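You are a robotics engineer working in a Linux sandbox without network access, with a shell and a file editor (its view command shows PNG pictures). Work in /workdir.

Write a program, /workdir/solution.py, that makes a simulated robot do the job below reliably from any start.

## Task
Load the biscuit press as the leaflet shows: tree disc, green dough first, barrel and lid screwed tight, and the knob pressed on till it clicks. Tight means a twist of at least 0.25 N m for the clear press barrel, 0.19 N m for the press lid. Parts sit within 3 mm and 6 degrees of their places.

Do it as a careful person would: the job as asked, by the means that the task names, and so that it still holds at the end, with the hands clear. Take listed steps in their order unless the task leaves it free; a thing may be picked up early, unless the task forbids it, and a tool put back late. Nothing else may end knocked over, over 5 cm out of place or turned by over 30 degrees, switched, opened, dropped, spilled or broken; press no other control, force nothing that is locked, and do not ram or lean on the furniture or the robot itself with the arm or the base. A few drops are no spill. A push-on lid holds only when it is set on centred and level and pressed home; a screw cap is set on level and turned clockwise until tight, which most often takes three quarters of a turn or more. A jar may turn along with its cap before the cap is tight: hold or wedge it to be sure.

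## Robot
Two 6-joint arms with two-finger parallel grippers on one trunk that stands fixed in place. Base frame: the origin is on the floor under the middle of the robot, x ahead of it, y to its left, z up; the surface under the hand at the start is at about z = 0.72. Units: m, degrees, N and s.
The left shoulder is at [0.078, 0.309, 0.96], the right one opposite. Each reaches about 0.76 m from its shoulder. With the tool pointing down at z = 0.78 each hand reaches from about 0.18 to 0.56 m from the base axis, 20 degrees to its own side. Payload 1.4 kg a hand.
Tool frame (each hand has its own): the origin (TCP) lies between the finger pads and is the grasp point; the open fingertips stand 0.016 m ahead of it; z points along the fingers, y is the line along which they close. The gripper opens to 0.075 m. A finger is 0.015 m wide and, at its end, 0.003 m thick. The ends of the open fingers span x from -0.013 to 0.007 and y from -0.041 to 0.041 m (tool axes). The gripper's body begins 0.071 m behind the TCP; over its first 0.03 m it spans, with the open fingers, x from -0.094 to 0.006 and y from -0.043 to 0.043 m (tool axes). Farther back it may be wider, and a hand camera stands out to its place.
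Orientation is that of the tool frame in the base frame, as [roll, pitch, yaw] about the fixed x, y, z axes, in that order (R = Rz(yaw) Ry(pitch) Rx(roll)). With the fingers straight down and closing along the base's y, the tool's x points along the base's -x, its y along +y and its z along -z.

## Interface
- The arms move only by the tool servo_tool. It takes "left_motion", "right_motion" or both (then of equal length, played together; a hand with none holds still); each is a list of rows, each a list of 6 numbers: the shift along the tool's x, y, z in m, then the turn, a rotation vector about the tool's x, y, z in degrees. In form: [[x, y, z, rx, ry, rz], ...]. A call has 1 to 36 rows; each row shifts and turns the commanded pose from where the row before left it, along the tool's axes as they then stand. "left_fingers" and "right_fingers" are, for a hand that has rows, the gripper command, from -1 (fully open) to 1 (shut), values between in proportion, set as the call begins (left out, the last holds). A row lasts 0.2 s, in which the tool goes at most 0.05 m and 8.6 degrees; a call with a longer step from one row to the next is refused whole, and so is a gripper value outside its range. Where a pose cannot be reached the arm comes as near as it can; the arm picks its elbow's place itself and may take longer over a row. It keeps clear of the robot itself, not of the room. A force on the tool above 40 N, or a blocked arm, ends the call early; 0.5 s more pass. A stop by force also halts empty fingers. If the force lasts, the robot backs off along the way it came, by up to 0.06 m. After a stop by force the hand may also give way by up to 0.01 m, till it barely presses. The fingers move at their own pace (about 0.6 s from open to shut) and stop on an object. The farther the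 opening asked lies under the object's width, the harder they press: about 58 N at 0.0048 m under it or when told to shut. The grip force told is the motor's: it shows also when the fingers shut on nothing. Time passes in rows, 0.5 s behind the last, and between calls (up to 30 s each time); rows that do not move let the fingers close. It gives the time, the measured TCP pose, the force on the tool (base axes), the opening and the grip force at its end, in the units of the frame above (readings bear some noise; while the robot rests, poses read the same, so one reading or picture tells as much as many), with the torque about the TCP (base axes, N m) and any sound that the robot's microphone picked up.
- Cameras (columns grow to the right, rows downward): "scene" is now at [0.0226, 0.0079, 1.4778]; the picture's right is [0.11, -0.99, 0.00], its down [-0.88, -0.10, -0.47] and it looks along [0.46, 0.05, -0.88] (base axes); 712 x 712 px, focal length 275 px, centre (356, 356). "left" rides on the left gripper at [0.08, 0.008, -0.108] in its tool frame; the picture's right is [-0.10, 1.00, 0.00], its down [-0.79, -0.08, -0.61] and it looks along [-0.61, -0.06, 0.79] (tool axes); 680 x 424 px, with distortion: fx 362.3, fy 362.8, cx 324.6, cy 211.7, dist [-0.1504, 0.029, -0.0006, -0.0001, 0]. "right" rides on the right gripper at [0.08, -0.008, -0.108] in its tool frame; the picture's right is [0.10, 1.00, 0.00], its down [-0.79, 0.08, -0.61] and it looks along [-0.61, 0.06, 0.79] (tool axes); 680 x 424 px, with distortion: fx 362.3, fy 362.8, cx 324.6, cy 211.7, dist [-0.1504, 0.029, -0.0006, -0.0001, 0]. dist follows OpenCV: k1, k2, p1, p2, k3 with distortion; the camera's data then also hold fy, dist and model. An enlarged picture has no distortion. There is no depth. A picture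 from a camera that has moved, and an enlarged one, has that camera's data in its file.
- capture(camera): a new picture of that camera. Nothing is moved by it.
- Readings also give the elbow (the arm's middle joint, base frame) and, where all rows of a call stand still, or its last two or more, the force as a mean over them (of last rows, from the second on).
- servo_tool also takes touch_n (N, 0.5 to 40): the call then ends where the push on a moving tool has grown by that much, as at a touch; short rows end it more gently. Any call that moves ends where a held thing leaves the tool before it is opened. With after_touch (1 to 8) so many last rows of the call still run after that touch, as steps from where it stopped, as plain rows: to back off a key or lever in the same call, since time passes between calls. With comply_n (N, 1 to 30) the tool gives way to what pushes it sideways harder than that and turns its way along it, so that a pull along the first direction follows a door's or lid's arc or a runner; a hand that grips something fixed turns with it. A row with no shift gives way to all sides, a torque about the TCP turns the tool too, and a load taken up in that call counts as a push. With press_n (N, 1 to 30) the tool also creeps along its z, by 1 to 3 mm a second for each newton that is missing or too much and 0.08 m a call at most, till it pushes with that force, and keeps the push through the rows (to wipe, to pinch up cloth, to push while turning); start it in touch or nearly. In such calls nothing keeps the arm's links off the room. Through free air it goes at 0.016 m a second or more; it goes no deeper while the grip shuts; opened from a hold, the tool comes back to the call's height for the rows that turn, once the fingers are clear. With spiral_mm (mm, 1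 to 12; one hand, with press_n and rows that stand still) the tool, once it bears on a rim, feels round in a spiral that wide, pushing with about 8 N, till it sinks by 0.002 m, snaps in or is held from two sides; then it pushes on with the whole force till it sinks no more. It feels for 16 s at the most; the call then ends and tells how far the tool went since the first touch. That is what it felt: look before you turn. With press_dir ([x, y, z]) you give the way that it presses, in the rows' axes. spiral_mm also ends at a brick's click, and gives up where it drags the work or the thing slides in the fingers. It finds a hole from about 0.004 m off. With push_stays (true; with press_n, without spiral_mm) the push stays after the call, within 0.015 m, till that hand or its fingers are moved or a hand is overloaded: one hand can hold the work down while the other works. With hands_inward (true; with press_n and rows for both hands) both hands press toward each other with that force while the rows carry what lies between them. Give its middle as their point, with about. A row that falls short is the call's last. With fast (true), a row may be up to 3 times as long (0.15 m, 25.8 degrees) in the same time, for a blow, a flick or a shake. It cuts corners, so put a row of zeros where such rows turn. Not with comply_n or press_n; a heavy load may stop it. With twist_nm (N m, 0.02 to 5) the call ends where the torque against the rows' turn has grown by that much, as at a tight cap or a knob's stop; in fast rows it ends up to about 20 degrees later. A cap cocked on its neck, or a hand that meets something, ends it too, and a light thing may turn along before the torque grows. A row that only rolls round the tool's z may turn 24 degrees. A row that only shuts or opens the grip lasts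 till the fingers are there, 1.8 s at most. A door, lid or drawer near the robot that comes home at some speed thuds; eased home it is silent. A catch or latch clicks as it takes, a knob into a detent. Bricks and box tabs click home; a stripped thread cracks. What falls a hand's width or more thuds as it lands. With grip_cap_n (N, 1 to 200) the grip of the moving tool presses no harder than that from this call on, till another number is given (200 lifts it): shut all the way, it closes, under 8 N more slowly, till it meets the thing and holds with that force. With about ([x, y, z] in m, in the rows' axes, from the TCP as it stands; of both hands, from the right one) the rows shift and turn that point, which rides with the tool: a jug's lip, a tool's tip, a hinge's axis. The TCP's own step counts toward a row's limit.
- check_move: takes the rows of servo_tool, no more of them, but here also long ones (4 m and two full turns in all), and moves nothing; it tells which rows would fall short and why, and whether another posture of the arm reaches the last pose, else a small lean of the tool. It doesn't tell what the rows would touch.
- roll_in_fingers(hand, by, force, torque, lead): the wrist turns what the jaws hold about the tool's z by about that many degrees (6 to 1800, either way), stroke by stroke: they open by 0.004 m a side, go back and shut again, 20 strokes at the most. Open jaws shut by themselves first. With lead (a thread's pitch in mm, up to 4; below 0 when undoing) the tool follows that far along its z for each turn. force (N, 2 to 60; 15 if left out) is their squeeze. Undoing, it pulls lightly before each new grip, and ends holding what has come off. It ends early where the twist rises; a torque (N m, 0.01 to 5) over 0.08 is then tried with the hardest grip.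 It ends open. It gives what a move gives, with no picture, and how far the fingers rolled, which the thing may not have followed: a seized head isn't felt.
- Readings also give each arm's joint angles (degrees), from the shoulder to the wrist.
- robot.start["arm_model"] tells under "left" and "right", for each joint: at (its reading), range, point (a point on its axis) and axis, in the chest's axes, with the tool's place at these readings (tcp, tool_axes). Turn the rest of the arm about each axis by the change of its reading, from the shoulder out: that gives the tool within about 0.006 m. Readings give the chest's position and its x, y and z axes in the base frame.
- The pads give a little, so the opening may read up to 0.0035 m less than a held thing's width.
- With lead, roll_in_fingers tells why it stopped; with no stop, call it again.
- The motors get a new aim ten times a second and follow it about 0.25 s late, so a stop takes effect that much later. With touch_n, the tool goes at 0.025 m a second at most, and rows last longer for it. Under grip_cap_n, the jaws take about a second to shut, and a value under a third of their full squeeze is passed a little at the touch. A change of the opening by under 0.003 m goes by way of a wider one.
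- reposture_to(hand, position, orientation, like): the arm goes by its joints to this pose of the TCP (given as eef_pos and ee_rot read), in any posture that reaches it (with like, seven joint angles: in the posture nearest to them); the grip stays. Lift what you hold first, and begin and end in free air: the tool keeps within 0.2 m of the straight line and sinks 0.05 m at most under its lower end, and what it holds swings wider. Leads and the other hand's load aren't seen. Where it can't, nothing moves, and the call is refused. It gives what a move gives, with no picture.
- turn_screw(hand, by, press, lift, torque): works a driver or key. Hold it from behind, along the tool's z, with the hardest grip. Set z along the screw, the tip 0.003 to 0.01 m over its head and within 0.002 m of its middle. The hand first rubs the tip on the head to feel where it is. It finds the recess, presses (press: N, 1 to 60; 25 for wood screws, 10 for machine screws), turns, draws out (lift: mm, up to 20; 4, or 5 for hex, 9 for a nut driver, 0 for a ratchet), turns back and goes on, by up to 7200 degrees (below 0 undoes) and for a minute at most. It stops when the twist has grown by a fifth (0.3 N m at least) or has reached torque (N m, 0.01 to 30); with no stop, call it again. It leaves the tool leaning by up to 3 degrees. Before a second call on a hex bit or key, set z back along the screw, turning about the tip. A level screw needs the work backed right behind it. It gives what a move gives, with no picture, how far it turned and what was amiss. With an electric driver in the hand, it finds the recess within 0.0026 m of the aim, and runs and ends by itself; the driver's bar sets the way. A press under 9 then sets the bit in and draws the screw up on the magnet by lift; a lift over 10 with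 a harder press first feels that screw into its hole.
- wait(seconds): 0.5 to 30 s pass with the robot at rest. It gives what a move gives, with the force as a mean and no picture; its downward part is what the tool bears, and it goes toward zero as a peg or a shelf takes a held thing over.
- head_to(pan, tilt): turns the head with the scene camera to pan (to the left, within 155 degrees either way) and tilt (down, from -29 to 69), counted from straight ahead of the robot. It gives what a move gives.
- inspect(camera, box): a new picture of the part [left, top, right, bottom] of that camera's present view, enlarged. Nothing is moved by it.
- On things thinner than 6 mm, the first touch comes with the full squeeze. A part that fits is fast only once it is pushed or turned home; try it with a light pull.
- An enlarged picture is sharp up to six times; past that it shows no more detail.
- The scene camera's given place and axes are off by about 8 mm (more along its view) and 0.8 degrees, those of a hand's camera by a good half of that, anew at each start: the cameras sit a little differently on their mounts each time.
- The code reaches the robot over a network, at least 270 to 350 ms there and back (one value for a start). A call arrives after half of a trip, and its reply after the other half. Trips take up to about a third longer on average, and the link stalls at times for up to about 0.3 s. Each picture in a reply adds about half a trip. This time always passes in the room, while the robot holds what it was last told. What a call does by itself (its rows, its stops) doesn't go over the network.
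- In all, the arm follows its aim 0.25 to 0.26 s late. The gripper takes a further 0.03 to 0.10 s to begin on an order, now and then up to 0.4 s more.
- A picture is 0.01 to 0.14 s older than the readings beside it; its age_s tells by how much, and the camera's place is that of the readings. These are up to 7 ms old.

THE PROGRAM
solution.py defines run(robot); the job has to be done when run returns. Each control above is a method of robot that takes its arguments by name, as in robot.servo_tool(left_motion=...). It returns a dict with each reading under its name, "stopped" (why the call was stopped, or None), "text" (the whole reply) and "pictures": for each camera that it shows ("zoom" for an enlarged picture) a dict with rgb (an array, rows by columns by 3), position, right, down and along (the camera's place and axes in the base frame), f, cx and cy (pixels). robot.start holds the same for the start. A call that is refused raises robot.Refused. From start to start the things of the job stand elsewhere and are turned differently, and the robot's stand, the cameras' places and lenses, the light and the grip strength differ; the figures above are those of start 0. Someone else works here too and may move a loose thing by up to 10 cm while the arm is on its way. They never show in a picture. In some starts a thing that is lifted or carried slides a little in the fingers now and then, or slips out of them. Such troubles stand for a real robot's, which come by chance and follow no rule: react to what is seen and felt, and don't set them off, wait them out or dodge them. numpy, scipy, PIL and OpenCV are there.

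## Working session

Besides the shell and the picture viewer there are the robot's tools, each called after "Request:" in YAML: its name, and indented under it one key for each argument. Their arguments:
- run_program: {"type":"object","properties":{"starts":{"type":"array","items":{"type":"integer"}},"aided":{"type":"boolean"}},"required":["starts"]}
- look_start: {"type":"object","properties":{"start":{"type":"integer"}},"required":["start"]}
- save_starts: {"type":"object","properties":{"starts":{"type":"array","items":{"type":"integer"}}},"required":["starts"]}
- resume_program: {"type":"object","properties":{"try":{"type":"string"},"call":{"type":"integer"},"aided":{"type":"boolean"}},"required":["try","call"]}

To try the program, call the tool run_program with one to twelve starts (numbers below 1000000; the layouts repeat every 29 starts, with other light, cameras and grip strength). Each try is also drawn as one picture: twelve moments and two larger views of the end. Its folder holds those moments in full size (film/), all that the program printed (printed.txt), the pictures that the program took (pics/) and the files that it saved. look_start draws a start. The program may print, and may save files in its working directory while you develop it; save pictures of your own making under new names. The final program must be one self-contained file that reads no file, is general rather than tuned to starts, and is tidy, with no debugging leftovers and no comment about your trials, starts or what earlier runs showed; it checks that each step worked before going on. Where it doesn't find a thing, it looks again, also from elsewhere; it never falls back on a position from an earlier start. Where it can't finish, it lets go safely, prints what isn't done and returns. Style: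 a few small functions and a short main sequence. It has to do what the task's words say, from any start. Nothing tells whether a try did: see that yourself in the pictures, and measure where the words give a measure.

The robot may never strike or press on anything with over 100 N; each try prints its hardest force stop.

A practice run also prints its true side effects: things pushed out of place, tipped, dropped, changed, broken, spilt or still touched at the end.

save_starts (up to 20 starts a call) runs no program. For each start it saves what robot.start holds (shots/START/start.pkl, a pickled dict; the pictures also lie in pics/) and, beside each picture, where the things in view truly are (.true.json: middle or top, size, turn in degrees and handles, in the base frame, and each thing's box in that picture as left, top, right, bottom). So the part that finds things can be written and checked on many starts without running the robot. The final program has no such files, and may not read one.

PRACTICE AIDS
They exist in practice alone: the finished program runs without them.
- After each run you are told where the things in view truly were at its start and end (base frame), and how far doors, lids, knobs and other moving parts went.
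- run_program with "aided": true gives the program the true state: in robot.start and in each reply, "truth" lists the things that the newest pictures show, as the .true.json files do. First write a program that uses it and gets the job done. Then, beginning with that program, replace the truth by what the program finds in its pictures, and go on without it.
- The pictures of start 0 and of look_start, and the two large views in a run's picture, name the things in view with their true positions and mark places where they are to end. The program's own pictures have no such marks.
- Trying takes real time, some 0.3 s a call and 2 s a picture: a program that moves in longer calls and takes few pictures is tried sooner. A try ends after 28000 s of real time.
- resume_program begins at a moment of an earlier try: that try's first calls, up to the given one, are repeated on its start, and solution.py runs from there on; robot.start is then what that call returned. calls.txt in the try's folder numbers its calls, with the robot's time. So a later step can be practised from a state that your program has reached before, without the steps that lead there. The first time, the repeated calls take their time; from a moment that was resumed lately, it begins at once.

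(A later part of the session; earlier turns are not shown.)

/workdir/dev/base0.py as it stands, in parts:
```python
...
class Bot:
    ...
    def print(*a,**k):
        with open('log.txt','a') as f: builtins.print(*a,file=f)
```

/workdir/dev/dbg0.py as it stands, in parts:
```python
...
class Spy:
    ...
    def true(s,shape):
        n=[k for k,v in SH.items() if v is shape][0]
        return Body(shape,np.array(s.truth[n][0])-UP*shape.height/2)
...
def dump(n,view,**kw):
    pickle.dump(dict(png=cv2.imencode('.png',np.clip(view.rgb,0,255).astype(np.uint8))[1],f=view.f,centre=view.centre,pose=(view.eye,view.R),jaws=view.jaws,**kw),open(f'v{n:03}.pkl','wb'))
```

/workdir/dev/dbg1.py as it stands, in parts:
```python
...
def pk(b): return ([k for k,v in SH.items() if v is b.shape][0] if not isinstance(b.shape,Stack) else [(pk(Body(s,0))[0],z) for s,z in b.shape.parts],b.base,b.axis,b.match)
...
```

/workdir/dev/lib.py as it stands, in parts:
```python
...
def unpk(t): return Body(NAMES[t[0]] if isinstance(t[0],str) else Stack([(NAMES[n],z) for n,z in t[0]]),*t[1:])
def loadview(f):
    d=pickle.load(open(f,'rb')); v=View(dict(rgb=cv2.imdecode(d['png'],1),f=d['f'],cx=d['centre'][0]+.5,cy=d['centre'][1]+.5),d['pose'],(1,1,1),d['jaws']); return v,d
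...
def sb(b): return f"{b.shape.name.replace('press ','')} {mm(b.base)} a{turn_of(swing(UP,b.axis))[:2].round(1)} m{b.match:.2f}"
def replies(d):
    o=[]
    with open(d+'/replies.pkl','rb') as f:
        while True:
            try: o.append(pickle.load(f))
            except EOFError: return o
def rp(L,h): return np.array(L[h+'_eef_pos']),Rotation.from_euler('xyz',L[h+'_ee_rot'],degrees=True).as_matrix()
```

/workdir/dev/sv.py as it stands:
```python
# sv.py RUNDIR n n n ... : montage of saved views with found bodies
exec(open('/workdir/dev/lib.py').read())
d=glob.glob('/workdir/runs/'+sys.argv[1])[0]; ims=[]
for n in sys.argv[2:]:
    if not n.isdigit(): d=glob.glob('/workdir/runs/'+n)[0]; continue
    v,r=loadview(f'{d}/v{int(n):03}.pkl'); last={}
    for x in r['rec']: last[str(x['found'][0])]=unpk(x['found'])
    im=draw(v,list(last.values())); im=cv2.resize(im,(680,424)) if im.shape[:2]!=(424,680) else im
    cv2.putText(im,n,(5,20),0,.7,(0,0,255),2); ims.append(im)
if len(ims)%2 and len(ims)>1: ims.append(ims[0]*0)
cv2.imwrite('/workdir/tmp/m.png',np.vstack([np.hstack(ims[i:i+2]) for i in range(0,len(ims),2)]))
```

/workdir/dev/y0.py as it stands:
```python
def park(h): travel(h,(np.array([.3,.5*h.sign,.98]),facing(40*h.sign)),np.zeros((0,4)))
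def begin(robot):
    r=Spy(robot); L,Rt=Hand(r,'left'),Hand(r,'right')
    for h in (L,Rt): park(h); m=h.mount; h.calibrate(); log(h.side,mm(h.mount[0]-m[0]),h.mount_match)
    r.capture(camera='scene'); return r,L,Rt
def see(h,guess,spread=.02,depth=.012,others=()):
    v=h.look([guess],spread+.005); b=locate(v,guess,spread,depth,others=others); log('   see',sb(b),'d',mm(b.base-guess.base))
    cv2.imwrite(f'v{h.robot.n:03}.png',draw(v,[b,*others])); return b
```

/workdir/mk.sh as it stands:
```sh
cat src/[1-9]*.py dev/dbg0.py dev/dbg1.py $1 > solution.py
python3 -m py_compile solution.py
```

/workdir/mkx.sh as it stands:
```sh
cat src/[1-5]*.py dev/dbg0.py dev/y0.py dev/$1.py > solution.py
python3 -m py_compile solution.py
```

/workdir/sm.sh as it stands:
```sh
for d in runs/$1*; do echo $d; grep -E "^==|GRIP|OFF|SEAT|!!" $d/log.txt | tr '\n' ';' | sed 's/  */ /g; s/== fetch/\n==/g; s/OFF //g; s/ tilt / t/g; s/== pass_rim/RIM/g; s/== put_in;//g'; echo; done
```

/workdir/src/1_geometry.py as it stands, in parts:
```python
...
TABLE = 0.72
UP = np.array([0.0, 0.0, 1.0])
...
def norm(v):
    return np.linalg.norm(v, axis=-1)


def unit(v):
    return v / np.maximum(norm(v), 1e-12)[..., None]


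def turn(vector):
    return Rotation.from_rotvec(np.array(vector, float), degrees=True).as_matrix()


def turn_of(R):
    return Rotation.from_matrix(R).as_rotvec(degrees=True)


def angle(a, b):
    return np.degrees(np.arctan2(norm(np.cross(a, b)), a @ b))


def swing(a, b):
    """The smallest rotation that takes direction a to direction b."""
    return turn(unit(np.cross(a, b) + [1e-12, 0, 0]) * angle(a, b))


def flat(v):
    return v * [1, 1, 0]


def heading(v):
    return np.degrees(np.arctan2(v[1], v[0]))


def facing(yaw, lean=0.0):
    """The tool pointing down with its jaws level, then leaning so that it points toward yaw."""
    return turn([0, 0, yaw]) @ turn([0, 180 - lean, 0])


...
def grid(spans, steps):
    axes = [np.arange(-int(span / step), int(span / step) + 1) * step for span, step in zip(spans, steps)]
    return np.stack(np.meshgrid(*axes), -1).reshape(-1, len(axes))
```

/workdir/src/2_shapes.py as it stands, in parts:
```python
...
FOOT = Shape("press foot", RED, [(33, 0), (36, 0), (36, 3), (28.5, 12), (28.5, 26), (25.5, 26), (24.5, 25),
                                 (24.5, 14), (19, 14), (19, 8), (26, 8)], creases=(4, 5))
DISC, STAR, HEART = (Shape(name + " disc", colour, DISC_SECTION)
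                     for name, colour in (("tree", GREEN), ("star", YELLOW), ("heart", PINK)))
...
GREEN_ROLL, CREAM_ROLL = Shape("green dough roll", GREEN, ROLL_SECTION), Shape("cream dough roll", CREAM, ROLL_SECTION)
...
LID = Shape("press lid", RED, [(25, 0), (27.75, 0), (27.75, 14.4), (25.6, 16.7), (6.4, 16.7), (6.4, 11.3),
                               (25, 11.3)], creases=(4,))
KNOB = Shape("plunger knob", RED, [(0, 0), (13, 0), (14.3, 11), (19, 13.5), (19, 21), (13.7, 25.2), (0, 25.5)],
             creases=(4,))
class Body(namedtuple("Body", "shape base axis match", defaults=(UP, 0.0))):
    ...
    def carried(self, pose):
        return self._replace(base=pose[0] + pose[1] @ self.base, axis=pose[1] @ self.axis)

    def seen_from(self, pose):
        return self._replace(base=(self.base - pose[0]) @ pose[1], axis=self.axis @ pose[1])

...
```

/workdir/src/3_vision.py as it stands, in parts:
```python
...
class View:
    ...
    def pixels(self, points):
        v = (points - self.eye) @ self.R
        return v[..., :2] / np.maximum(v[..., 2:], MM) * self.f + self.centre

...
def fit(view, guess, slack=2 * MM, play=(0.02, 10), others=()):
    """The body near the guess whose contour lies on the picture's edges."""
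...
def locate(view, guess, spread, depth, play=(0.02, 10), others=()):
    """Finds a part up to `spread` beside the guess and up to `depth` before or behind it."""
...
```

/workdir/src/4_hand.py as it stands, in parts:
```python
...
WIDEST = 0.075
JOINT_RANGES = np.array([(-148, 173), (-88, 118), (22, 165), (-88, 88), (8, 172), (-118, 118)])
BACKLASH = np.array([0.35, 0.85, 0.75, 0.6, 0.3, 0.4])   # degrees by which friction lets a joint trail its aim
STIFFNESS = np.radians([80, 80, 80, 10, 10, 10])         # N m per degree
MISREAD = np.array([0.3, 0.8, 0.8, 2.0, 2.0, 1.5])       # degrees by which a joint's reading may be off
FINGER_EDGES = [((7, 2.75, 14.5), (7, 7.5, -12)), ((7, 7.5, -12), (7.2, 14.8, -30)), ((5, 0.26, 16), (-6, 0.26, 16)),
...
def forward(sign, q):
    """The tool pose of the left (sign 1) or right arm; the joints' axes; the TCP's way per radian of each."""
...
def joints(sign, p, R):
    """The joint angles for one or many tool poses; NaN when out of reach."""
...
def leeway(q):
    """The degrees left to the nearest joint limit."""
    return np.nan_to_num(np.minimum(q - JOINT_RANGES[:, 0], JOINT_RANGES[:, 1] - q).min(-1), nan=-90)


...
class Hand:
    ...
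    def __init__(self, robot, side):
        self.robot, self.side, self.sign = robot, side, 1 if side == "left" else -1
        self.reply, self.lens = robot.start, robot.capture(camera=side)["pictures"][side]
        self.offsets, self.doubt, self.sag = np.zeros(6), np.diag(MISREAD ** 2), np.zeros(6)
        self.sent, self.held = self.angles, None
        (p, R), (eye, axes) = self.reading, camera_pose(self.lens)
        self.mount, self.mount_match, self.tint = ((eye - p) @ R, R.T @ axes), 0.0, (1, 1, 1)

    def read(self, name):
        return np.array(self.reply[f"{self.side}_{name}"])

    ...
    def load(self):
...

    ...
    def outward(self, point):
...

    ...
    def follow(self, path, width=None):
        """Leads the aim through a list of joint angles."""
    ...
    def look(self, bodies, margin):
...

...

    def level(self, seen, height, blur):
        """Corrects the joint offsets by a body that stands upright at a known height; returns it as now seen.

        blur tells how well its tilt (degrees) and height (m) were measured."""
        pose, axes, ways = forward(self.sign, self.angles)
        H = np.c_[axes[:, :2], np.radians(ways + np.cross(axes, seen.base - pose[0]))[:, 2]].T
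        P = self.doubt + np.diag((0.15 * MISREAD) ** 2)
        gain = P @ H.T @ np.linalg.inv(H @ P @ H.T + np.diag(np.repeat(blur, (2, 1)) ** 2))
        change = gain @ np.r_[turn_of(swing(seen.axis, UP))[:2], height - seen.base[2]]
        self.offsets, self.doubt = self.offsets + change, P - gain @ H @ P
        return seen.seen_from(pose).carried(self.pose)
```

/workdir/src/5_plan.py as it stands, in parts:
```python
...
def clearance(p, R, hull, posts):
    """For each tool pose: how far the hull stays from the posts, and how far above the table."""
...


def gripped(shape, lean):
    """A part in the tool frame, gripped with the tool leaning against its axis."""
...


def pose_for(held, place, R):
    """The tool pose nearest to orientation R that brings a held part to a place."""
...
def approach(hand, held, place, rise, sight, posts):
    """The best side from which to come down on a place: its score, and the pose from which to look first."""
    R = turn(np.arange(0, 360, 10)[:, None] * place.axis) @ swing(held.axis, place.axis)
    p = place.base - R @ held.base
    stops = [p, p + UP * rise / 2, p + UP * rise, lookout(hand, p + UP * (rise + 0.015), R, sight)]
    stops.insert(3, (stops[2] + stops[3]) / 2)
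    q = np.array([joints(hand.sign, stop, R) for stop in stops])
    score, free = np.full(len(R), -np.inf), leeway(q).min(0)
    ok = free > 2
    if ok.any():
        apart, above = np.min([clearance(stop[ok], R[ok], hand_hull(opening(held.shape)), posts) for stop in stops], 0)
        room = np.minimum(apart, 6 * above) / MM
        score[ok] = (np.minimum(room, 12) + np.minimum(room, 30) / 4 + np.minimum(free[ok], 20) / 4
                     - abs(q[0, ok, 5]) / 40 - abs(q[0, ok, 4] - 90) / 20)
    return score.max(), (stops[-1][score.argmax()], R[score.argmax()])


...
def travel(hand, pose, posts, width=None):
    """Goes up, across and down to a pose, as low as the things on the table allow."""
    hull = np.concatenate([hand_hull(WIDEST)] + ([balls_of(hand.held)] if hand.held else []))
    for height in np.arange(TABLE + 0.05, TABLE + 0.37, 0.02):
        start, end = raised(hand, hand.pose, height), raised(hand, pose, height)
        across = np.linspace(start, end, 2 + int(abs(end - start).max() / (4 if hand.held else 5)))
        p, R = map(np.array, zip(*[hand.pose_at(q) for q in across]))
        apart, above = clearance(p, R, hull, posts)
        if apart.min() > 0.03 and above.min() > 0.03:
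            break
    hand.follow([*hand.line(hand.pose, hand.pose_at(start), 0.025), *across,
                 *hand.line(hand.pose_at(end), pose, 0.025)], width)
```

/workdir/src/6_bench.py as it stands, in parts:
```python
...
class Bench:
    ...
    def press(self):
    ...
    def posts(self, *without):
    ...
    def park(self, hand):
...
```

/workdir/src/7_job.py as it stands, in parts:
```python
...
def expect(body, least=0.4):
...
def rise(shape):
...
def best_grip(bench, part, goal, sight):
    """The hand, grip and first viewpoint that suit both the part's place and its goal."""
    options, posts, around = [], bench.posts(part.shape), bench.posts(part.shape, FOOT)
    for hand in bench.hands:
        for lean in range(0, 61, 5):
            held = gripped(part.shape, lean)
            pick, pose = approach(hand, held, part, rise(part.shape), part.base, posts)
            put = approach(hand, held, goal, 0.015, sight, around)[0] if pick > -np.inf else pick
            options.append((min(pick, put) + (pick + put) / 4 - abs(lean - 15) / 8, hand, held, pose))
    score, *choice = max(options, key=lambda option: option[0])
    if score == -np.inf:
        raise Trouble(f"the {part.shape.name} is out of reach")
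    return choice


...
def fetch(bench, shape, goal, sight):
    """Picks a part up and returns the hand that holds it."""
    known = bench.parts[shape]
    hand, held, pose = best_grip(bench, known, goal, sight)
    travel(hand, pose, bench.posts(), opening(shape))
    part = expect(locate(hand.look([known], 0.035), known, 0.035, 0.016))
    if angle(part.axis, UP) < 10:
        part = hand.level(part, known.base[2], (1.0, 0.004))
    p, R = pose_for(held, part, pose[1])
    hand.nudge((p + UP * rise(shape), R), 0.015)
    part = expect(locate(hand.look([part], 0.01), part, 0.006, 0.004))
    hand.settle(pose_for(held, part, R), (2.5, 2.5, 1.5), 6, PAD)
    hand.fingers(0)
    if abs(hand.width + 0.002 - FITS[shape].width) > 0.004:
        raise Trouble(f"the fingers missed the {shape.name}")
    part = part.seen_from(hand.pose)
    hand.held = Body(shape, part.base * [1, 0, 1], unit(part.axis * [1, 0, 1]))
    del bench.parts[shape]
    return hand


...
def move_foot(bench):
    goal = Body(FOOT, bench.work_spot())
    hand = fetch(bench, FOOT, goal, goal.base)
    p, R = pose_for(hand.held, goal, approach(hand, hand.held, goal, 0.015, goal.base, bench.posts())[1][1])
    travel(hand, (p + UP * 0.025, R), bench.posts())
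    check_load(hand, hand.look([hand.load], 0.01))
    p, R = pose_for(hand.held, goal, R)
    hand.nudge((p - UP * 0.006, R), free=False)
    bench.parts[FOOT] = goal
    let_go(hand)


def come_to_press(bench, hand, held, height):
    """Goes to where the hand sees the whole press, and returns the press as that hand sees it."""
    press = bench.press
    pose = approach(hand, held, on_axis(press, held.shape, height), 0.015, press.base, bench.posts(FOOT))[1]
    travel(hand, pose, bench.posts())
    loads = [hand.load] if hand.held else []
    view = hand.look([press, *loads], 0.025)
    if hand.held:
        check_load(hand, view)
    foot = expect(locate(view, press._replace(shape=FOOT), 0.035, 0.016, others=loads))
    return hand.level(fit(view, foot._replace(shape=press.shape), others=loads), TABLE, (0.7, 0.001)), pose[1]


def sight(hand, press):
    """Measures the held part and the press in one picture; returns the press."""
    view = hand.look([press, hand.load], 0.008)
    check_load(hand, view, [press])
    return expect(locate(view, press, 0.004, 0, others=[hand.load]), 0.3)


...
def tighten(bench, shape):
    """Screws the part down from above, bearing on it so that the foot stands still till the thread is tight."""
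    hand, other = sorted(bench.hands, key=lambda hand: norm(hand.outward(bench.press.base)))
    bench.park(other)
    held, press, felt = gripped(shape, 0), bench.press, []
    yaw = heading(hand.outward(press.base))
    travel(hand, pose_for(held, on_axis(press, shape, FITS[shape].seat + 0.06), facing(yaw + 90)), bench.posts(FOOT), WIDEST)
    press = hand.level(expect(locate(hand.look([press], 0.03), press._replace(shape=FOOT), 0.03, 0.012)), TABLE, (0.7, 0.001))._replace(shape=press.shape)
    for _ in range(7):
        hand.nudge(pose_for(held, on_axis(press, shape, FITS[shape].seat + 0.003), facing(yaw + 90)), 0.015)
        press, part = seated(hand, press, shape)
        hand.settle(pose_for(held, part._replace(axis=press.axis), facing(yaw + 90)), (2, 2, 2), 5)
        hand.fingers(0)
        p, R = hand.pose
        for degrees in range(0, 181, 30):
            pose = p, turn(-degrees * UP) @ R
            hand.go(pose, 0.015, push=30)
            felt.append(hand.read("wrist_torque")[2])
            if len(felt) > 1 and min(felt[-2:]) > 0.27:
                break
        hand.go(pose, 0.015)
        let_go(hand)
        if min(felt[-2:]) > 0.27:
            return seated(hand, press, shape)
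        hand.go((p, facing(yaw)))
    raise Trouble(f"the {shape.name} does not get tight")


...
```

View /workdir/tmp/m.png

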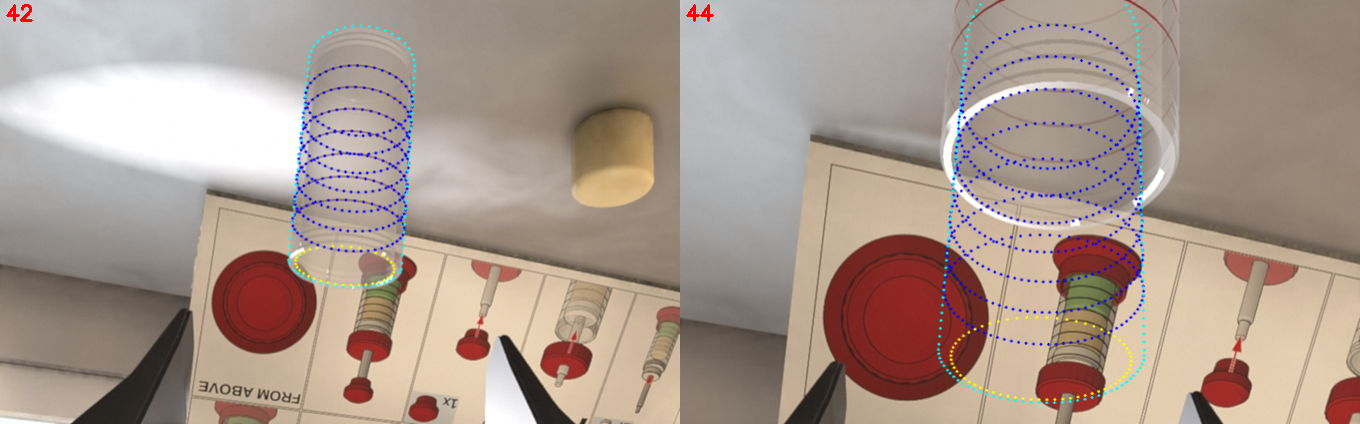

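```bash
cd /workdir; python3 - <<'EOF'
exec(open('/workdir/dev/lib.py').read())
import json
for n in (42,44):
    v,r=loadview(f'runs/020_start14/v{n:03}.pkl'); print(n,v.f,v.centre,v.size,v.eye,v.R[:,2],v.jaws[0],'mount',(v.eye-v.jaws[0])@v.jaws[1])
    p,R,w=v.jaws; print(v.pixels(np.array([p+R@[.005,s*w/2,.016] for s in (-1,1)])))
    for f in glob.glob(f'runs/020_start14/pics/{n:03}*.json'): print(f,json.load(open(f)))
    if n==44:
        b=locate(v,unpk(r['rec'][0]['guess']),.05,.04); print(sb(b))
EOF
ls runs/020_start14/pics | tail -4; tail -5 runs/020_start14/calls.txt | cut -c1-200
```

```text
42 621.7 [331.4 384.6] [680 423] [ 0.4212 -0.2375  0.9178] [ 0.9302  0.2255 -0.2896] [ 0.5543 -0.2022  0.875 ] mount [ 0.0869 -0.0107 -0.1146]
[[193.3608 312.4102]
 [494.4036 338.2944]]
44 701.7 [321.4 447.3] [680 423] [ 0.5341 -0.2141  0.8938] [ 0.9206  0.2155 -0.3257] [ 0.6658 -0.1802  0.8459] mount [ 0.0869 -0.0107 -0.1146]
[[165.598  365.8208]
 [505.3788 395.0359]]
runs/020_start14/pics/044_zoom.json {'position': [0.2047, 0.0586, 0.8508], 'right': [0.9092, 0.4146, -0.0386], 'down': [0.2789, -0.5375, 0.7958], 'along': [0.3091, -0.7343, -0.6043], 'f': 709.3, 'cx': 341.2, 'cy': 369.0, 'age_s': 0.119}
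barrel [ 645.2 -177.7  708.5] a[0.8 0.9] m0.22
052_zoom.json
052_zoom.png
055_zoom.json
055_zoom.png
40 71.8 s capture
41 75.9 s servo_tool
42 76.2 s inspect
43 79.4 s servo_tool
44 79.7 s inspect
```

```bash
cd /workdir; python3 - <<'EOF'
exec(open('/workdir/dev/lib.py').read())
import json
R={n:L for n,h,a,L in replies('runs/020_start14')}
for n,z in ((42,52),(44,55)):
    v,r=loadview(f'runs/020_start14/v{n:03}.pkl'); c=json.load(open(f'runs/020_start14/pics/{z:03}_zoom.json')); print(c)
    print(joints(-1,*rp(R[n-1],'right')).round(1),joints(-1,*v.jaws[:2]).round(1),R[n-1]['right_joint angles'])
    g=unpk(r['rec'][0]['guess'])
    for t in (-10,-5,0,5,10,15):
        T=turn([0,t,0]); b=locate(v,g.carried((v.eye-T@v.eye,T)),.04,.03); print(t,sb(b))
EOF
```

```text
{'position': [0.4292, -0.234, 0.9158], 'right': [-0.2561, 0.965, -0.0565], 'down': [0.2663, 0.1265, 0.9555], 'along': [0.9293, 0.2296, -0.2893], 'f': 621.7, 'cx': 331.9, 'cy': 385.1, 'age_s': 0.101}
[11.3 32.8 90.9 20.9 90.5  0.8] [11.3 32.8 90.9 20.9 90.5  0.8] [11.3, 32.7, 0.0, 91.0, 20.8, 90.5, 0.8]
-10 barrel [ 713.  -209.6  748.8] a[  1.  -13.2] m0.21
-5 barrel [ 660.6 -176.9  712.9] a[ 1.2 -5.4] m0.27
0 barrel [ 642.2 -179.3  695.5] a[-0.   5.6] m0.74
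5 barrel [ 642.2 -179.3  695.5] a[-0.   5.6] m0.74
10 barrel [ 642.2 -179.3  695.5] a[-0.   5.6] m0.74
15 barrel [ 656.1 -175.1  674.2] a[-2.1 15.3] m0.40
{'position': [0.5265, -0.2122, 0.8762], 'right': [-0.2555, 0.9664, -0.0273], 'down': [0.4108, 0.1341, 0.9018], 'along': [0.8752, 0.2191, -0.4313], 'f': 701.7, 'cx': 321.9, 'cy': 447.8, 'age_s': 0.105}
[11.2 73.7 23.9 53.9 89.7  1.7] [11.2 72.9 23.2 50.5 90.5  1.4] [11.2, 74.0, 0.0, 23.0, 54.4, 89.7, 1.7]
-10 barrel [ 739.3 -193.6  760.3] a[  5.8 -11.7] m0.19
-5 barrel [ 649.  -179.2  717.3] a[-0.3 -2.3] m0.23
0 barrel [ 645.  -177.5  708.5] a[1. 1.] m0.24
5 barrel [ 636.3 -181.2  694.3] a[-0.9  5.4] m0.73
10 barrel [ 639.2 -179.2  676.6] a[-1.2 10.9] m0.44
15 barrel [ 639.9 -179.1  675.2] a[-1.8 12.3] m0.41
```

```bash
cd /workdir; cat > dev/y2.py <<'EOF'
def run(robot):
    r,L,Rt=begin(robot); data=[]
    for h in (Rt,L):
        ts=sorted([r.true(s) for s in (FOOT,LID,DISC,KNOB,GREEN_ROLL)],key=lambda b:abs(norm(h.outward(b.base))-.56))[:1]
        ts+=sorted([r.true(s) for s in (FOOT,LID,DISC)],key=lambda b:abs(norm(h.outward(b.base))-.35))[:1]
        for t in ts:
            y=heading(h.outward(t.base)); first=True
            for lean,dy,back in [(40,0,.14),(40,0,.08),(40,0,.04),(40,0,.02),(25,0,.08),(25,0,.04),(25,0,0),(25,0,-.02),(25,0,-.04),(10,0,-.03),(10,0,0),(10,0,.03),(10,0,.06),(0,0,.06),(25,35,.04),(25,-35,.04),(40,0,.14)]:
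                R=facing(y+dy,lean); p=t.base+UP*.115-unit(flat(facing(y+dy,40)[:,2]))*back
                if leeway(joints(h.sign,p,R))<.5: continue
                if first: travel(h,(p,R),np.array([[.5,0,.85,.5]])); first=False
                else: h.follow(list(np.linspace(h.aim,joints(h.sign,p,R),6)))
                v=h.look([t],.04); c=[]
                for a in (-8,0,8):
                    T=turn(R[:,1]*a); c.append(locate(v,t.carried((p-T@p,T)),.045,.03))
                b=max(c,key=lambda b:b.match); data.append((h.sign,h.angles,h.pose,pk(b),t.base))
        park(h)
    pickle.dump(data,open('data.pkl','wb'))
EOF
sh mkx.sh y2
cat > dev/t7.py <<'EOF'
exec(open('/workdir/dev/lib.py').read())
for d in sorted(glob.glob('runs/021*')):
    print(d)
    for sg,q,pose,b,t in pickle.load(open(d+'/data.pkl','rb')):
        b=unpk(b)
        if b.match<.7: continue
        C=swing(b.axis,UP); p=t+C@(pose[0]-b.base); Z=turn([0,0,sg*q[0]])
        print(sg,b.shape.name[-4:],*q.round().astype(int),'dp',*(Z@(p-pose[0])*1e3).round().astype(int),'dr',*(Z@turn_of(C))[:2].round(1),round(b.match,1))
EOF
```

```text
(no output)
```

Request:
run_program:
  starts: [14,9]
  aided: true

```text
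start 14: the program ran to its end; ended at 200 s after 113 calls; force stops 0; side effects: none; picture: runs/021_start14/film.png
truly, at the start (base frame, m): biscuit press foot middle [0.541, 0.042, 0.733], turned 163.0 degrees; tree disc middle [0.4, 0.22, 0.741], turned -58.0 degrees; green dough roll middle [0.712, 0.281, 0.737], turned 55.0 degrees; cream dough roll middle [0.645, -0.044, 0.737], turned 102.0 degrees; press plunger middle [0.535, -0.381, 0.767], turned 96.0 degrees; clear press barrel middle [0.652, -0.173, 0.769], turned 163.0 degrees; press lid middle [0.406, -0.178, 0.728], turned 29.0 degrees; plunger knob middle [0.557, -0.173, 0.733], turned 152.0 degrees; star disc middle [0.443, 0.152, 0.741], turned -58.0 degrees; disc holder middle [0.4, 0.22, 0.73], turned 32.0 degrees; heart disc middle [0.358, 0.288, 0.741], turned -58.0 degrees; dough board middle [0.61, 0.21, 0.724], turned 0.0 degrees
truly, at the end (base frame, m): biscuit press foot middle [0.541, 0.042, 0.733], turned 163.0 degrees; tree disc middle [0.4, 0.22, 0.741], turned -58.0 degrees; green dough roll middle [0.712, 0.281, 0.737], turned 55.0 degrees; cream dough roll middle [0.645, -0.044, 0.737], turned 102.0 degrees; press plunger middle [0.535, -0.381, 0.767], turned 96.0 degrees; clear press barrel middle [0.652, -0.173, 0.769], turned 163.0 degrees; press lid middle [0.406, -0.178, 0.728], turned 29.0 degrees; plunger knob middle [0.557, -0.173, 0.733], turned 152.0 degrees; heart disc middle [0.358, 0.288, 0.741], turned -58.0 degrees; disc holder middle [0.4, 0.22, 0.73], turned 32.0 degrees; star disc middle [0.443, 0.152, 0.741], turned -58.0 degrees

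start 9: the program ran to its end; ended at 209 s after 121 calls; force stops 0; side effects: none; picture: runs/021_start9/film.png
truly, at the start (base frame, m): biscuit press foot middle [0.534, -0.188, 0.733], turned 39.0 degrees; tree disc middle [0.458, 0.356, 0.741], turned -116.0 degrees; green dough roll middle [0.563, 0.013, 0.737], turned -44.0 degrees; cream dough roll middle [0.67, 0.127, 0.737], turned -10.0 degrees; press plunger middle [0.474, -0.012, 0.767], turned -88.0 degrees; clear press barrel middle [0.586, 0.144, 0.769], turned -141.0 degrees; press lid middle [0.468, 0.154, 0.728], turned 82.0 degrees; plunger knob middle [0.492, 0.079, 0.733], turned 152.0 degrees; star disc middle [0.423, 0.284, 0.741], turned -116.0 degrees; disc holder middle [0.458, 0.356, 0.73], turned -26.0 degrees; heart disc middle [0.493, 0.428, 0.741], turned -116.0 degrees; dough board middle [0.61, 0.31, 0.724], turned 0.0 degrees
truly, at the end (base frame, m): biscuit press foot middle [0.534, -0.188, 0.733], turned 39.0 degrees; tree disc middle [0.458, 0.356, 0.741], turned -116.0 degrees; green dough roll middle [0.551, -0.067, 0.737], turned -43.0 degrees; cream dough roll middle [0.67, 0.127, 0.737], turned -10.0 degrees; press plunger middle [0.474, -0.012, 0.767], turned -88.0 degrees; clear press barrel middle [0.586, 0.144, 0.769], turned -141.0 degrees; press lid middle [0.468, 0.154, 0.728], turned 82.0 degrees; plunger knob middle [0.492, 0.079, 0.733], turned 152.0 degrees; heart disc middle [0.493, 0.428, 0.741], turned -116.0 degrees; disc holder middle [0.458, 0.356, 0.73], turned -26.0 degrees; star disc middle [0.423, 0.284, 0.741], turned -116.0 degrees; dough board middle [0.61, 0.31, 0.724], turned 0.0 degrees
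```

```bash
cd /workdir; python3 dev/t7.py
```

```text
runs/021_start14
-1 foot 35 24 116 0 90 0 dp 0 16 15 dr -1.5 -5.0 0.9
-1 foot 35 34 100 5 90 0 dp 0 14 15 dr -1.5 -4.9 0.9
-1 foot 36 42 86 11 90 0 dp 0 13 14 dr -1.5 -5.0 0.9
-1 foot 36 47 78 15 90 0 dp -1 12 14 dr -1.4 -5.1 0.9
-1 foot 35 46 76 33 90 0 dp 3 15 8 dr -0.8 -4.9 0.9
-1 foot 36 55 57 42 90 0 dp 2 13 8 dr -0.8 -4.9 0.9
-1 foot 31 63 41 55 75 -36 dp 0 11 7 dr -0.6 -5.8 0.9
-1 foot 39 63 41 56 105 36 dp 2 12 5 dr -0.1 -4.0 0.9
-1 foot 36 25 117 -1 90 0 dp -8 18 8 dr -1.5 -3.8 0.9
-1  lid 20 -8 155 -7 90 0 dp 1 11 13 dr -1.2 -5.4 0.9
-1  lid 20 1 148 -8 90 0 dp 1 10 12 dr -1.3 -5.5 0.9
-1  lid 20 5 143 -7 90 0 dp 1 9 12 dr -1.3 -5.5 0.9
-1  lid 20 2 140 14 91 0 dp 4 10 8 dr -0.5 -5.6 0.9
-1  lid 20 9 132 14 91 0 dp 3 9 8 dr -0.6 -5.4 0.9
-1  lid 20 16 122 16 90 0 dp 4 7 7 dr -0.7 -5.3 0.8
-1  lid 20 20 117 18 90 0 dp 3 1 12 dr 1.4 -3.7 0.9
-1  lid 20 33 94 42 90 0 dp 4 6 1 dr 0.0 -5.0 0.8
-1  lid 20 29 102 40 90 0 dp 4 7 1 dr 0.2 -5.2 0.8
-1  lid 20 23 111 37 90 0 dp 4 9 2 dr 0.0 -5.5 0.9
-1  lid 20 17 119 35 90 0 dp 4 9 2 dr 0.2 -5.3 0.9
-1  lid 20 24 109 46 90 0 dp 4 10 -2 dr 0.7 -5.5 0.9
-1  lid 12 14 125 23 74 -39 dp 2 8 7 dr -0.2 -6.2 0.9
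-1  lid 27 13 126 22 106 39 dp 4 9 5 dr -0.0 -4.5 0.9
1 foot 28 16 128 -4 90 0 dp 0 0 2 dr 2.5 -0.4 0.9
1 foot 28 27 113 0 90 0 dp 0 1 2 dr 2.5 -0.3 1.0
1 foot 28 34 101 5 90 0 dp 1 -1 2 dr 2.5 -0.3 1.0
1 foot 28 38 94 8 90 0 dp 1 -1 2 dr 2.5 -0.3 1.0
1 foot 28 37 93 27 90 0 dp 1 -2 1 dr 2.6 -0.3 1.0
1 foot 28 44 78 33 90 0 dp 1 -2 1 dr 2.5 -0.3 0.9
1 foot 28 54 59 41 90 0 dp 2 -1 1 dr 2.5 -0.3 1.0
1 foot 28 61 46 48 90 0 dp 2 -1 1 dr 2.5 -0.4 1.0
1 foot 28 68 31 71 90 0 dp 3 -1 0 dr 2.2 -0.3 0.9
1 foot 28 56 56 59 90 0 dp 2 -2 0 dr 2.3 -0.1 0.9
1 foot 32 50 68 43 105 36 dp 1 1 1 dr 2.6 0.2 0.9
1 foot 24 50 68 43 75 -37 dp 2 -1 0 dr 2.5 -0.5 0.9
1 disc 13 -18 155 2 90 0 dp -1 0 2 dr 2.3 -0.4 1.0
1 disc 13 -7 149 -1 90 0 dp -1 -1 3 dr 2.3 -0.3 1.0
1 disc 13 -2 145 -2 90 0 dp 0 -1 3 dr 2.3 0.0 1.0
1 disc 13 -5 142 20 90 0 dp -1 -1 2 dr 2.2 -0.5 1.0
1 disc 13 2 133 20 90 0 dp -1 -1 2 dr 2.2 -0.6 1.0
1 disc 13 10 124 20 90 0 dp 1 -1 2 dr 2.4 -0.1 1.0
1 disc 13 15 119 21 90 0 dp 18 0 -6 dr 2.3 6.4 1.0
1 disc 13 28 97 44 90 0 dp 4 0 1 dr 1.9 0.9 1.0
1 disc 13 24 105 42 90 0 dp 0 -1 1 dr 1.9 -0.9 1.0
1 disc 13 18 113 40 90 0 dp -1 0 2 dr 2.0 -0.8 1.0
1 disc 13 12 121 38 90 0 dp 0 -1 1 dr 2.0 -0.8 1.0
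1 disc 13 19 112 49 90 0 dp 0 -2 1 dr 1.8 -1.1 1.0
1 disc 21 8 126 27 106 40 dp 0 0 3 dr 2.2 -0.0 1.0
1 disc 6 8 127 27 74 -40 dp -1 -1 1 dr 2.2 -0.8 1.0
runs/021_start9
-1 knob 41 21 121 -2 90 1 dp -3 -14 -9 dr 0.2 3.6 1.0
-1 knob 41 31 105 3 90 0 dp -3 -12 -9 dr 0.2 3.5 1.0
-1 knob 41 39 92 8 90 0 dp -3 -11 -9 dr 0.2 3.5 0.9
-1 knob 41 43 85 11 90 0 dp -3 -11 -10 dr 0.2 3.5 1.0
-1 knob 41 43 82 31 90 0 dp -4 -11 -6 dr -0.2 3.5 0.9
-1 knob 41 51 65 39 90 0 dp -4 -12 -6 dr -0.0 3.4 1.0
-1 knob 41 65 39 51 90 0 dp -5 -10 -7 dr -0.1 3.5 1.0
-1 knob 41 67 32 71 90 0 dp -7 -12 -4 dr -0.4 3.4 1.0
-1 knob 37 59 52 51 75 -36 dp -5 -7 -6 dr -0.5 3.7 0.9
-1 knob 45 59 53 50 105 36 dp -6 -12 -6 dr -0.1 3.1 1.0
-1 knob 42 23 120 -2 91 0 dp -5 -11 -10 dr 0.1 3.7 1.0
-1 foot 13 16 129 -6 90 0 dp 1 -3 -7 dr 0.5 3.1 1.0
-1 foot 13 23 118 -2 90 0 dp 0 -2 -8 dr 0.5 3.1 1.0
-1 foot 13 27 113 0 90 0 dp 1 -2 -8 dr 0.5 3.1 1.0
-1 foot 13 25 111 20 90 0 dp -1 -4 -5 dr 0.2 3.2 1.0
-1 foot 13 31 99 24 90 0 dp -1 -4 -4 dr 0.2 3.2 1.0
-1 foot 13 39 85 29 90 0 dp -1 -4 -5 dr 0.2 3.1 1.0
-1 foot 13 44 78 33 90 0 dp 0 -2 -5 dr 0.2 3.1 1.0
-1 foot 13 69 28 71 90 0 dp -26 -3 -24 dr -0.2 8.6 1.0
-1 foot 13 57 53 61 90 0 dp 10 -3 8 dr -0.1 0.5 1.0
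-1 foot 13 49 70 53 90 0 dp -1 -3 -2 dr -0.2 3.2 0.9
-1 foot 13 42 82 48 90 0 dp -1 -4 -2 dr -0.2 3.2 0.9
-1 foot 13 50 66 64 90 0 dp 1 -4 1 dr -0.4 2.8 0.9
-1 foot 8 37 91 34 75 -37 dp -1 -2 -5 dr -0.2 3.6 0.9
-1 foot 18 37 91 33 105 37 dp -2 -6 -4 dr 0.2 2.9 0.9
1 roll 30 22 119 -2 90 0 dp -7 9 -7 dr 0.8 2.2 0.9
1 roll 30 32 103 4 90 0 dp -6 8 -6 dr 0.7 2.6 0.7
1 roll 30 44 83 12 90 0 dp 0 6 -7 dr 1.0 3.9 1.0
1 disc -8 -20 157 2 90 0 dp -2 -2 -7 dr 0.4 2.9 1.0
1 disc -8 -4 147 -2 90 0 dp -2 -2 -6 dr 0.4 3.0 1.0
1 disc -8 4 138 -3 90 0 dp -1 -3 -6 dr 0.4 3.0 1.0
1 disc -8 8 133 -2 90 0 dp 0 -3 -6 dr 0.5 3.2 1.0
1 disc -8 6 130 19 90 0 dp -2 -2 -3 dr 0.7 2.8 1.0
1 disc -8 13 121 21 90 0 dp -2 -2 -3 dr 0.5 2.7 1.0
1 disc -8 21 110 23 90 0 dp -1 -3 -3 dr 0.5 2.9 1.0
1 disc -8 24 105 25 90 0 dp 5 -4 -6 dr 0.8 5.5 1.0
1 disc -8 39 79 51 90 0 dp 0 -3 -1 dr 0.6 3.4 1.0
1 disc -8 34 89 48 90 0 dp -2 -3 -1 dr 0.6 2.6 1.0
1 disc -8 28 99 44 90 0 dp -8 -2 -1 dr 0.6 0.2 0.9
1 disc -8 22 108 41 90 0 dp -3 -2 -1 dr 0.6 2.6 1.0
1 disc -8 29 96 54 90 0 dp -7 -3 0 dr 0.7 -0.2 0.9
1 disc -2 18 114 29 106 39 dp -2 0 -3 dr 0.7 2.7 1.0
1 disc -14 18 114 29 74 -38 dp -2 -4 -3 dr 0.7 2.9 1.0
1 disc -8 -19 157 3 90 0 dp -2 0 -7 dr 0.5 2.9 1.0
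```

```bash
cd /workdir; python3 - <<'EOF'
s=open('src/4_hand.py').read()
s=s.replace("(22, 165)","(30, 165)")
s=s.replace("MISREAD = np.array([0.3, 0.8, 0.8, 2.0, 2.0, 1.5]) ","MISREAD = np.array([0.2, 0.2, 0.2, 3.0, 3.0, 3.0]) ")
s=s.replace("self.sent, self.held = self.angles, None","self.sent, self.held, self.drift = self.angles, None, np.zeros(3)")
a=s.index('    def level(')
s=s[:a]+'''    def own(self, body):
        """A body that the head has seen, where this hand expects it."""
        return body._replace(base=body.base + self.drift)

    def level(self, seen, known, blur):
        """Learns the offsets and the drift from an upright body that the head knows; returns it as now seen.

        blur tells to how many degrees its tilt was measured."""
        pose, axes, _ = forward(self.sign, self.angles)
        H, P = axes[:, :2].T, self.doubt + np.diag((0.08 * MISREAD) ** 2)
        gain = P @ H.T @ np.linalg.inv(H @ P @ H.T + np.eye(2) * blur ** 2)
        self.offsets, self.doubt = self.offsets + gain @ turn_of(swing(seen.axis, UP))[:2], P - gain @ H @ P
        seen = seen.seen_from(pose).carried(self.pose)
        self.drift = seen.base - known.base
        return seen

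'''
open('src/4_hand.py','w').write(s)
s=open('src/5_plan.py').read()
s=s.replace('''    ok = free > 2
''','''    bent = q[..., 2].min(0)
    ok = (free > 2) & (bent > 40)
''')
s=s.replace('''                     - abs(q[0, ok, 5]) / 40''','''                     + np.minimum(bent[ok], 60) / 4 - abs(q[0, ok, 5]) / 40''')
open('src/5_plan.py','w').write(s)
s=open('src/3_vision.py').read()
s+='''
def seek(view, guess, others=()):
    """Finds a part that may be some centimetres and degrees off the guess."""
    found = guess._replace(match=0.0)
    for tilt in sorted(grid([7, 7, 0], [7, 7, 1]), key=norm):
        if found.match < 0.6:
            again = locate(view, guess._replace(axis=turn(tilt) @ guess.axis), 0.045, 0.016, others=others)
            found = max(found, again, key=lambda body: body.match)
    return found

'''
open('src/3_vision.py','w').write(s)
s=open('src/7_job.py').read()
s=s.replace('''            pick, pose = approach(hand, held, part, rise(part.shape), part.base, posts)
''','''            pick, pose = approach(hand, held, part, rise(part.shape), part.base, posts)
''')
s=s.replace('''    part = expect(locate(hand.look([known], 0.035), known, 0.035, 0.016))
    if angle(part.axis, UP) < 10:
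        part = hand.level(part, known.base[2], (1.0, 0.004))
''','''    part = expect(seek(hand.look([hand.own(known)], 0.04), hand.own(known)))
    if angle(part.axis, UP) < 10:
        part = hand.level(part, known, 1.0)
''')
s=s.replace("part = expect(locate(hand.look([part], 0.01), part, 0.006, 0.004))","part = expect(locate(hand.look([part], 0.012), part, 0.009, 0.004))")
s=s.replace('''    p, R = pose_for(hand.held, goal, approach(hand, hand.held, goal, 0.015, goal.base, bench.posts())[1][1])
''','''    p, R = pose_for(hand.held, hand.own(goal), approach(hand, hand.held, goal, 0.015, goal.base, bench.posts())[1][1])
''')
s=s.replace("    p, R = pose_for(hand.held, goal, R)\n","    p, R = pose_for(hand.held, hand.own(goal), R)\n")
s=s.replace('''    view = hand.look([press, *loads], 0.025)''','''    view = hand.look([hand.own(press), *loads], 0.025)''')
s=s.replace('''    foot = expect(locate(view, press._replace(shape=FOOT), 0.035, 0.016, others=loads))
    return hand.level(fit(view, foot._replace(shape=press.shape), others=loads), TABLE, (0.7, 0.001)), pose[1]''','''    foot = expect(seek(view, hand.own(bench.parts[FOOT]), loads))
    return hand.level(fit(view, foot._replace(shape=press.shape), others=loads), press, 0.4), pose[1]''')
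s=s.replace("expect(locate(view, press, 0.004, 0, others=[hand.load]), 0.3)","expect(locate(view, press, 0.007, 0, others=[hand.load]), 0.3)")
s=s.replace('''    held, press, felt = gripped(shape, 0), bench.press, []''','''    held, press, felt = gripped(shape, 0), hand.own(bench.press), []''')
s=s.replace('''hand.level(expect(locate(hand.look([press], 0.03), press._replace(shape=FOOT), 0.03, 0.012)), TABLE, (0.7, 0.001))''','''hand.level(expect(seek(hand.look([press], 0.03), press._replace(shape=FOOT))), bench.press, 0.7)''')
open('src/7_job.py','w').write(s)
s=open('src/5_plan.py').read()
s=s.replace('''    q = np.array([joints(hand.sign, stop, R) for stop in stops])''','''    q = np.array([joints(hand.sign, stop + hand.drift, R) for stop in stops])''')
s=s.replace("(stops[-1][score.argmax()], R[score.argmax()])","(stops[-1][score.argmax()] + hand.drift, R[score.argmax()])")
s=s.replace("apart, above = clearance(p, R, hull, posts)","apart, above = clearance(p - hand.drift, R, hull, posts)")
open('src/5_plan.py','w').write(s)
EOF
python3 dev/t4.py | cut -c1-150; sh mk.sh
```

```text
0  | foo r15 c90 f34 | tre l15 c36 f38 | bar l40 c53 f35 | gre l20 c67 f43 | cre l15 c73 f46 | plu r15 c123 f44 | lid r30 c190 f31 | kno l50 c160 f21 
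1  | foo l15 c39 f56 | tre l15 c32 f36 | bar r25 c79 f39 | gre l45 c42 f31 | cre l45 c115 f31 | plu l15 c41 f41 | lid l15 c61 f66 | kno r10 c372 f20 [
2  | foo l15 c36 f43 | tre l15 c32 f50 | bar l50 c46 f34 | gre l15 c75 f45 | cre r50 c-6 f11 | plu r30 c40 f43 | lid r15 c37 f43 | kno r30 c254 f33 [[
3  | foo l15 c64 f39 | tre l15 c30 f23 | bar l25 c40 f37 | gre l15 c36 f50 | cre l15 c83 f46 | plu l35 c158 f41 | lid r20 c47 f34 | kno r15 c343 f65 [
4  | foo r15 c41 f59 | tre l45 c35 f29 | bar r15 c94 f52 | gre r30 c60 f31 | cre l20 c167 f38 | plu r15 c102 f56 | lid r15 c237 f66 | kno r15 c976 f36
5  | foo r35 c31 f35 | tre l15 c33 f47 | bar r15 c49 f36 | gre r15 c41 f64 | cre r15 c45 f39 | plu r15 c81 f60 | lid r15 c196 f48 | kno r20 c182 f39 [
6  | foo r15 c79 f57 | tre l15 c36 f45 | bar r15 c60 f58 | gre l45 c21 f36 | cre l20 c70 f38 | plu r45 c39 f31 | lid r15 c75 f45 | kno r20 c263 f37 [[
7  | foo r15 c35 f41 | tre r20 c33 f36 | bar r35 c82 f36 | gre r5 c33 f42 | cre r35 c68 f39 | plu r15 c101 f56 | lid l15 c42 f46 | kno r15 c378 f47 []
8  | foo r15 c32 f59 | tre l15 c33 f53 | bar r25 c38 f43 | gre r15 c37 f64 | cre r15 c36 f49 | plu r15 c50 f43 | lid r35 c64 f36 | kno r15 c281 f43 [[
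9  | foo r15 c94 f44 | tre l15 c36 f62 | bar l30 c59 f43 | gre r35 c13 f35 | cre l50 c46 f36 | plu l20 c45 f38 | lid l15 c24 f64 | kno l15 c89 f45 [[0
10  | foo r15 c63 f63 | tre l15 c29 f48 | bar r10 c51 f18 | gre l30 c51 f37 | cre r15 c49 f49 | plu r15 c299 f34 | lid r15 c49 f54 | kno l15 c72 f65 [
11  | foo r30 c30 f21 | tre l15 c34 f40 | bar r15 c59 f56 | gre l40 c41 f37 | cre l20 c70 f40 | plu r35 c57 f38 | lid r15 c89 f42 | kno l15 c31 f55 [[
12  | foo r15 c40 f42 | tre l15 c34 f43 | bar r15 c177 f56 | gre l25 c59 f31 | cre r15 c31 f43 | plu l15 c54 f28 | lid l20 c47 f33 | kno l15 c68 f49 [
13  | foo l15 c32 f51 | tre l15 c35 f29 | bar r35 c61 f37 | gre l25 c64 f39 | cre r25 c48 f37 | plu r15 c68 f43 | lid l15 c101 f48 | kno r15 c161 f64 
14  | foo l25 c49 f37 | tre l15 c33 f46 | bar r40 c66 f37 | gre l50 c108 f33 | cre r45 c39 f31 | plu r15 c119 f45 | lid r15 c71 f50 | kno r15 c252 f32
15  | foo l0 c23 f34 | tre l15 c30 f22 | bar l15 c72 f53 | gre l15 c58 f48 | cre l0 c40 f13 | plu r40 c151 f38 | lid l15 c37 f51 | kno l25 c126 f35 [[
16  | foo r15 c46 f41 | tre l15 c33 f56 | bar l15 c80 f33 | gre l15 c43 f53 | cre l0 c83 f12 | plu r20 c119 f41 | lid l25 c36 f36 | kno l15 c97 f62 [[
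17  | foo r15 c45 f48 | tre r15 c29 f32 | bar r20 c41 f41 | gre l20 c31 f33 | cre l15 c81 f43 | plu r35 c65 f42 | lid r15 c185 f66 | kno l15 c48 f41 [
18  | foo r15 c34 f62 | tre r15 c47 f42 | bar r30 c89 f36 | gre l15 c81 f24 | cre l20 c62 f36 | plu r15 c59 f58 | lid r15 c74 f39 | kno r20 c185 f35 [
```

Request:
run_program:
  starts: [14]
  aided: true

```text
start 14: the program ran to its end; ended at 92 s after 47 calls; force stops 0; side effects: press barrel is still touched; picture: runs/022_start14/film.png
truly, at the start (base frame, m): biscuit press foot middle [0.541, 0.042, 0.733], turned 163.0 degrees; tree disc middle [0.4, 0.22, 0.741], turned -58.0 degrees; green dough roll middle [0.712, 0.281, 0.737], turned 55.0 degrees; cream dough roll middle [0.645, -0.044, 0.737], turned 102.0 degrees; press plunger middle [0.535, -0.381, 0.767], turned 96.0 degrees; clear press barrel middle [0.652, -0.173, 0.769], turned 163.0 degrees; press lid middle [0.406, -0.178, 0.728], turned 29.0 degrees; plunger knob middle [0.557, -0.173, 0.733], turned 152.0 degrees; star disc middle [0.443, 0.152, 0.741], turned -58.0 degrees; disc holder middle [0.4, 0.22, 0.73], turned 32.0 degrees; heart disc middle [0.358, 0.288, 0.741], turned -58.0 degrees; dough board middle [0.61, 0.21, 0.724], turned 0.0 degrees
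truly, at the end (base frame, m): biscuit press foot middle [0.244, -0.031, 0.733], turned 133.0 degrees; tree disc middle [0.243, -0.03, 0.735], turned -78.0 degrees; green dough roll middle [0.712, 0.281, 0.737], turned 55.0 degrees; cream dough roll middle [0.645, -0.044, 0.737], turned 102.0 degrees; press plunger middle [0.535, -0.381, 0.767], turned 96.0 degrees; clear press barrel middle [0.256, -0.15, 0.841], turned -119.0 degrees; press lid middle [0.406, -0.178, 0.728], turned 29.0 degrees; plunger knob middle [0.557, -0.173, 0.733], turned 152.0 degrees; heart disc middle [0.358, 0.288, 0.741], turned -58.0 degrees; disc holder middle [0.4, 0.22, 0.73], turned 32.0 degrees; star disc middle [0.443, 0.152, 0.741], turned -58.0 degrees
TROUBLE the press foot is not seen where it should be
```

```bash
cd /workdir; sh sm.sh 022
```

```text
runs/022_start14

== press foot; GRIP left lean 25 [28. 57. 63. 35. 89. -2.];
== tree disc; GRIP left lean 15 [12. 26. 117. 23. 83. -27.];== put_in ; [-0.4 0.2 44.5] t0.1; [-0.5 0.2 33.6] t0.1; SEAT tree disc [-0.7 1.7 15.1] t1.3 0.9;
== press barrel; GRIP right lean 40 [11. 25. 106. 8. 91. 1.];== put_in ;!! TROUBLE put_in the press foot is not seen where it should be;
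```

```bash
cd /workdir; tail -22 runs/022_start14/log.txt | cut -c1-170; python3 dev/sv.py 022* $(grep -o 'see@[0-9]*' runs/022_start14/log.txt | uniq| tail -2 | cut -d@ -f2)
```

```text
#38 t70.4 l [304. 494.8 975.7] F[0 0 -1] T[0.01, -0.02, 0.03] w74.6 g0 
== fetch press barrel
   GRIP right lean 40 [11. 25. 106. 8. 91. 1.]
#40 t75.4 r [529.5 -208.2 873.3] F[-1 0 0] T[-0.02, 0.03, 0.01] w74.9 g0 {'right_fingers': -1.0} 
   see@41 barrel [643. -179.1 691.3] a[0.2 5.6] m0.71 d [-15. -0.1 -28.7]
#42 t79.1 r [650.4 -181.7 836.] F[-5 -1 1] T[0.01, -0.03, -0.02] w74.9 g0 
   see@43 barrel [665.7 -177.1 703.8] a[-0.5 2.2] m0.75 d [-10.9 2.3 -9.5]
#44 t82.3 r [643.1 -179.9 786.9] F[-2 -1 1] T[0.02, 0.03, 0.05] w74.9 g0 
#45 t84.0 r [642.8 -179.2 785.3] F[0 -1 2] T[-0.04, 0.07, 0.04] w45.9 g56 {'right_fingers': 1.0} |barrel [653, -176, 769] y163.0 t1
== put_in 
#46 t91.3 r [255.8 -174.5 861.3] F[0 0 1] T[-0.03, 0.06, -0.02] w45.9 g56 |barrel [256, -150, 841] y-119.0 t4
   see@47 barrel [275.4 -153.7 784.2] a[1.2 0.5] m0.61 d [-1.2 11.7 12.2]
   see@47 foot [279.3 -48. 696.] a[-5.4 3.2] m0.28 d [10.8 -10.6 -17.3]
   see@47 foot [278.8 -55. 703.] a[-11.6 -6.8] m0.34 d [10.2 -17.6 -10.3]
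   see@47 foot [278.9 -48.5 695.3] a[-7.5 3.9] m0.32 d [10.3 -11.1 -18.]
   see@47 foot [277.9 -46.8 672.8] a[-1.4 -3.3] m0.27 d [9.3 -9.4 -40.6]
   see@47 foot [236.3 -29.6 682.7] a[4.1 10.9] m0.33 d [-32.2 7.8 -30.6]
   see@47 foot [289.2 -3.8 665.8] a[8.7 -10.5] m0.40 d [20.7 33.6 -47.5]
   see@47 foot [282. -52.9 678.2] a[-0.6 -9.1] m0.25 d [13.4 -15.5 -35.1]
   see@47 foot [237.9 -26.6 681.5] a[-2. 7.2] m0.31 d [-30.7 10.8 -31.9]
   see@47 foot [278.9 -39.2 665.7] a[4.9 2.1] m0.22 d [10.4 -1.8 -47.6]
!! TROUBLE put_in the press foot is not seen where it should be
```

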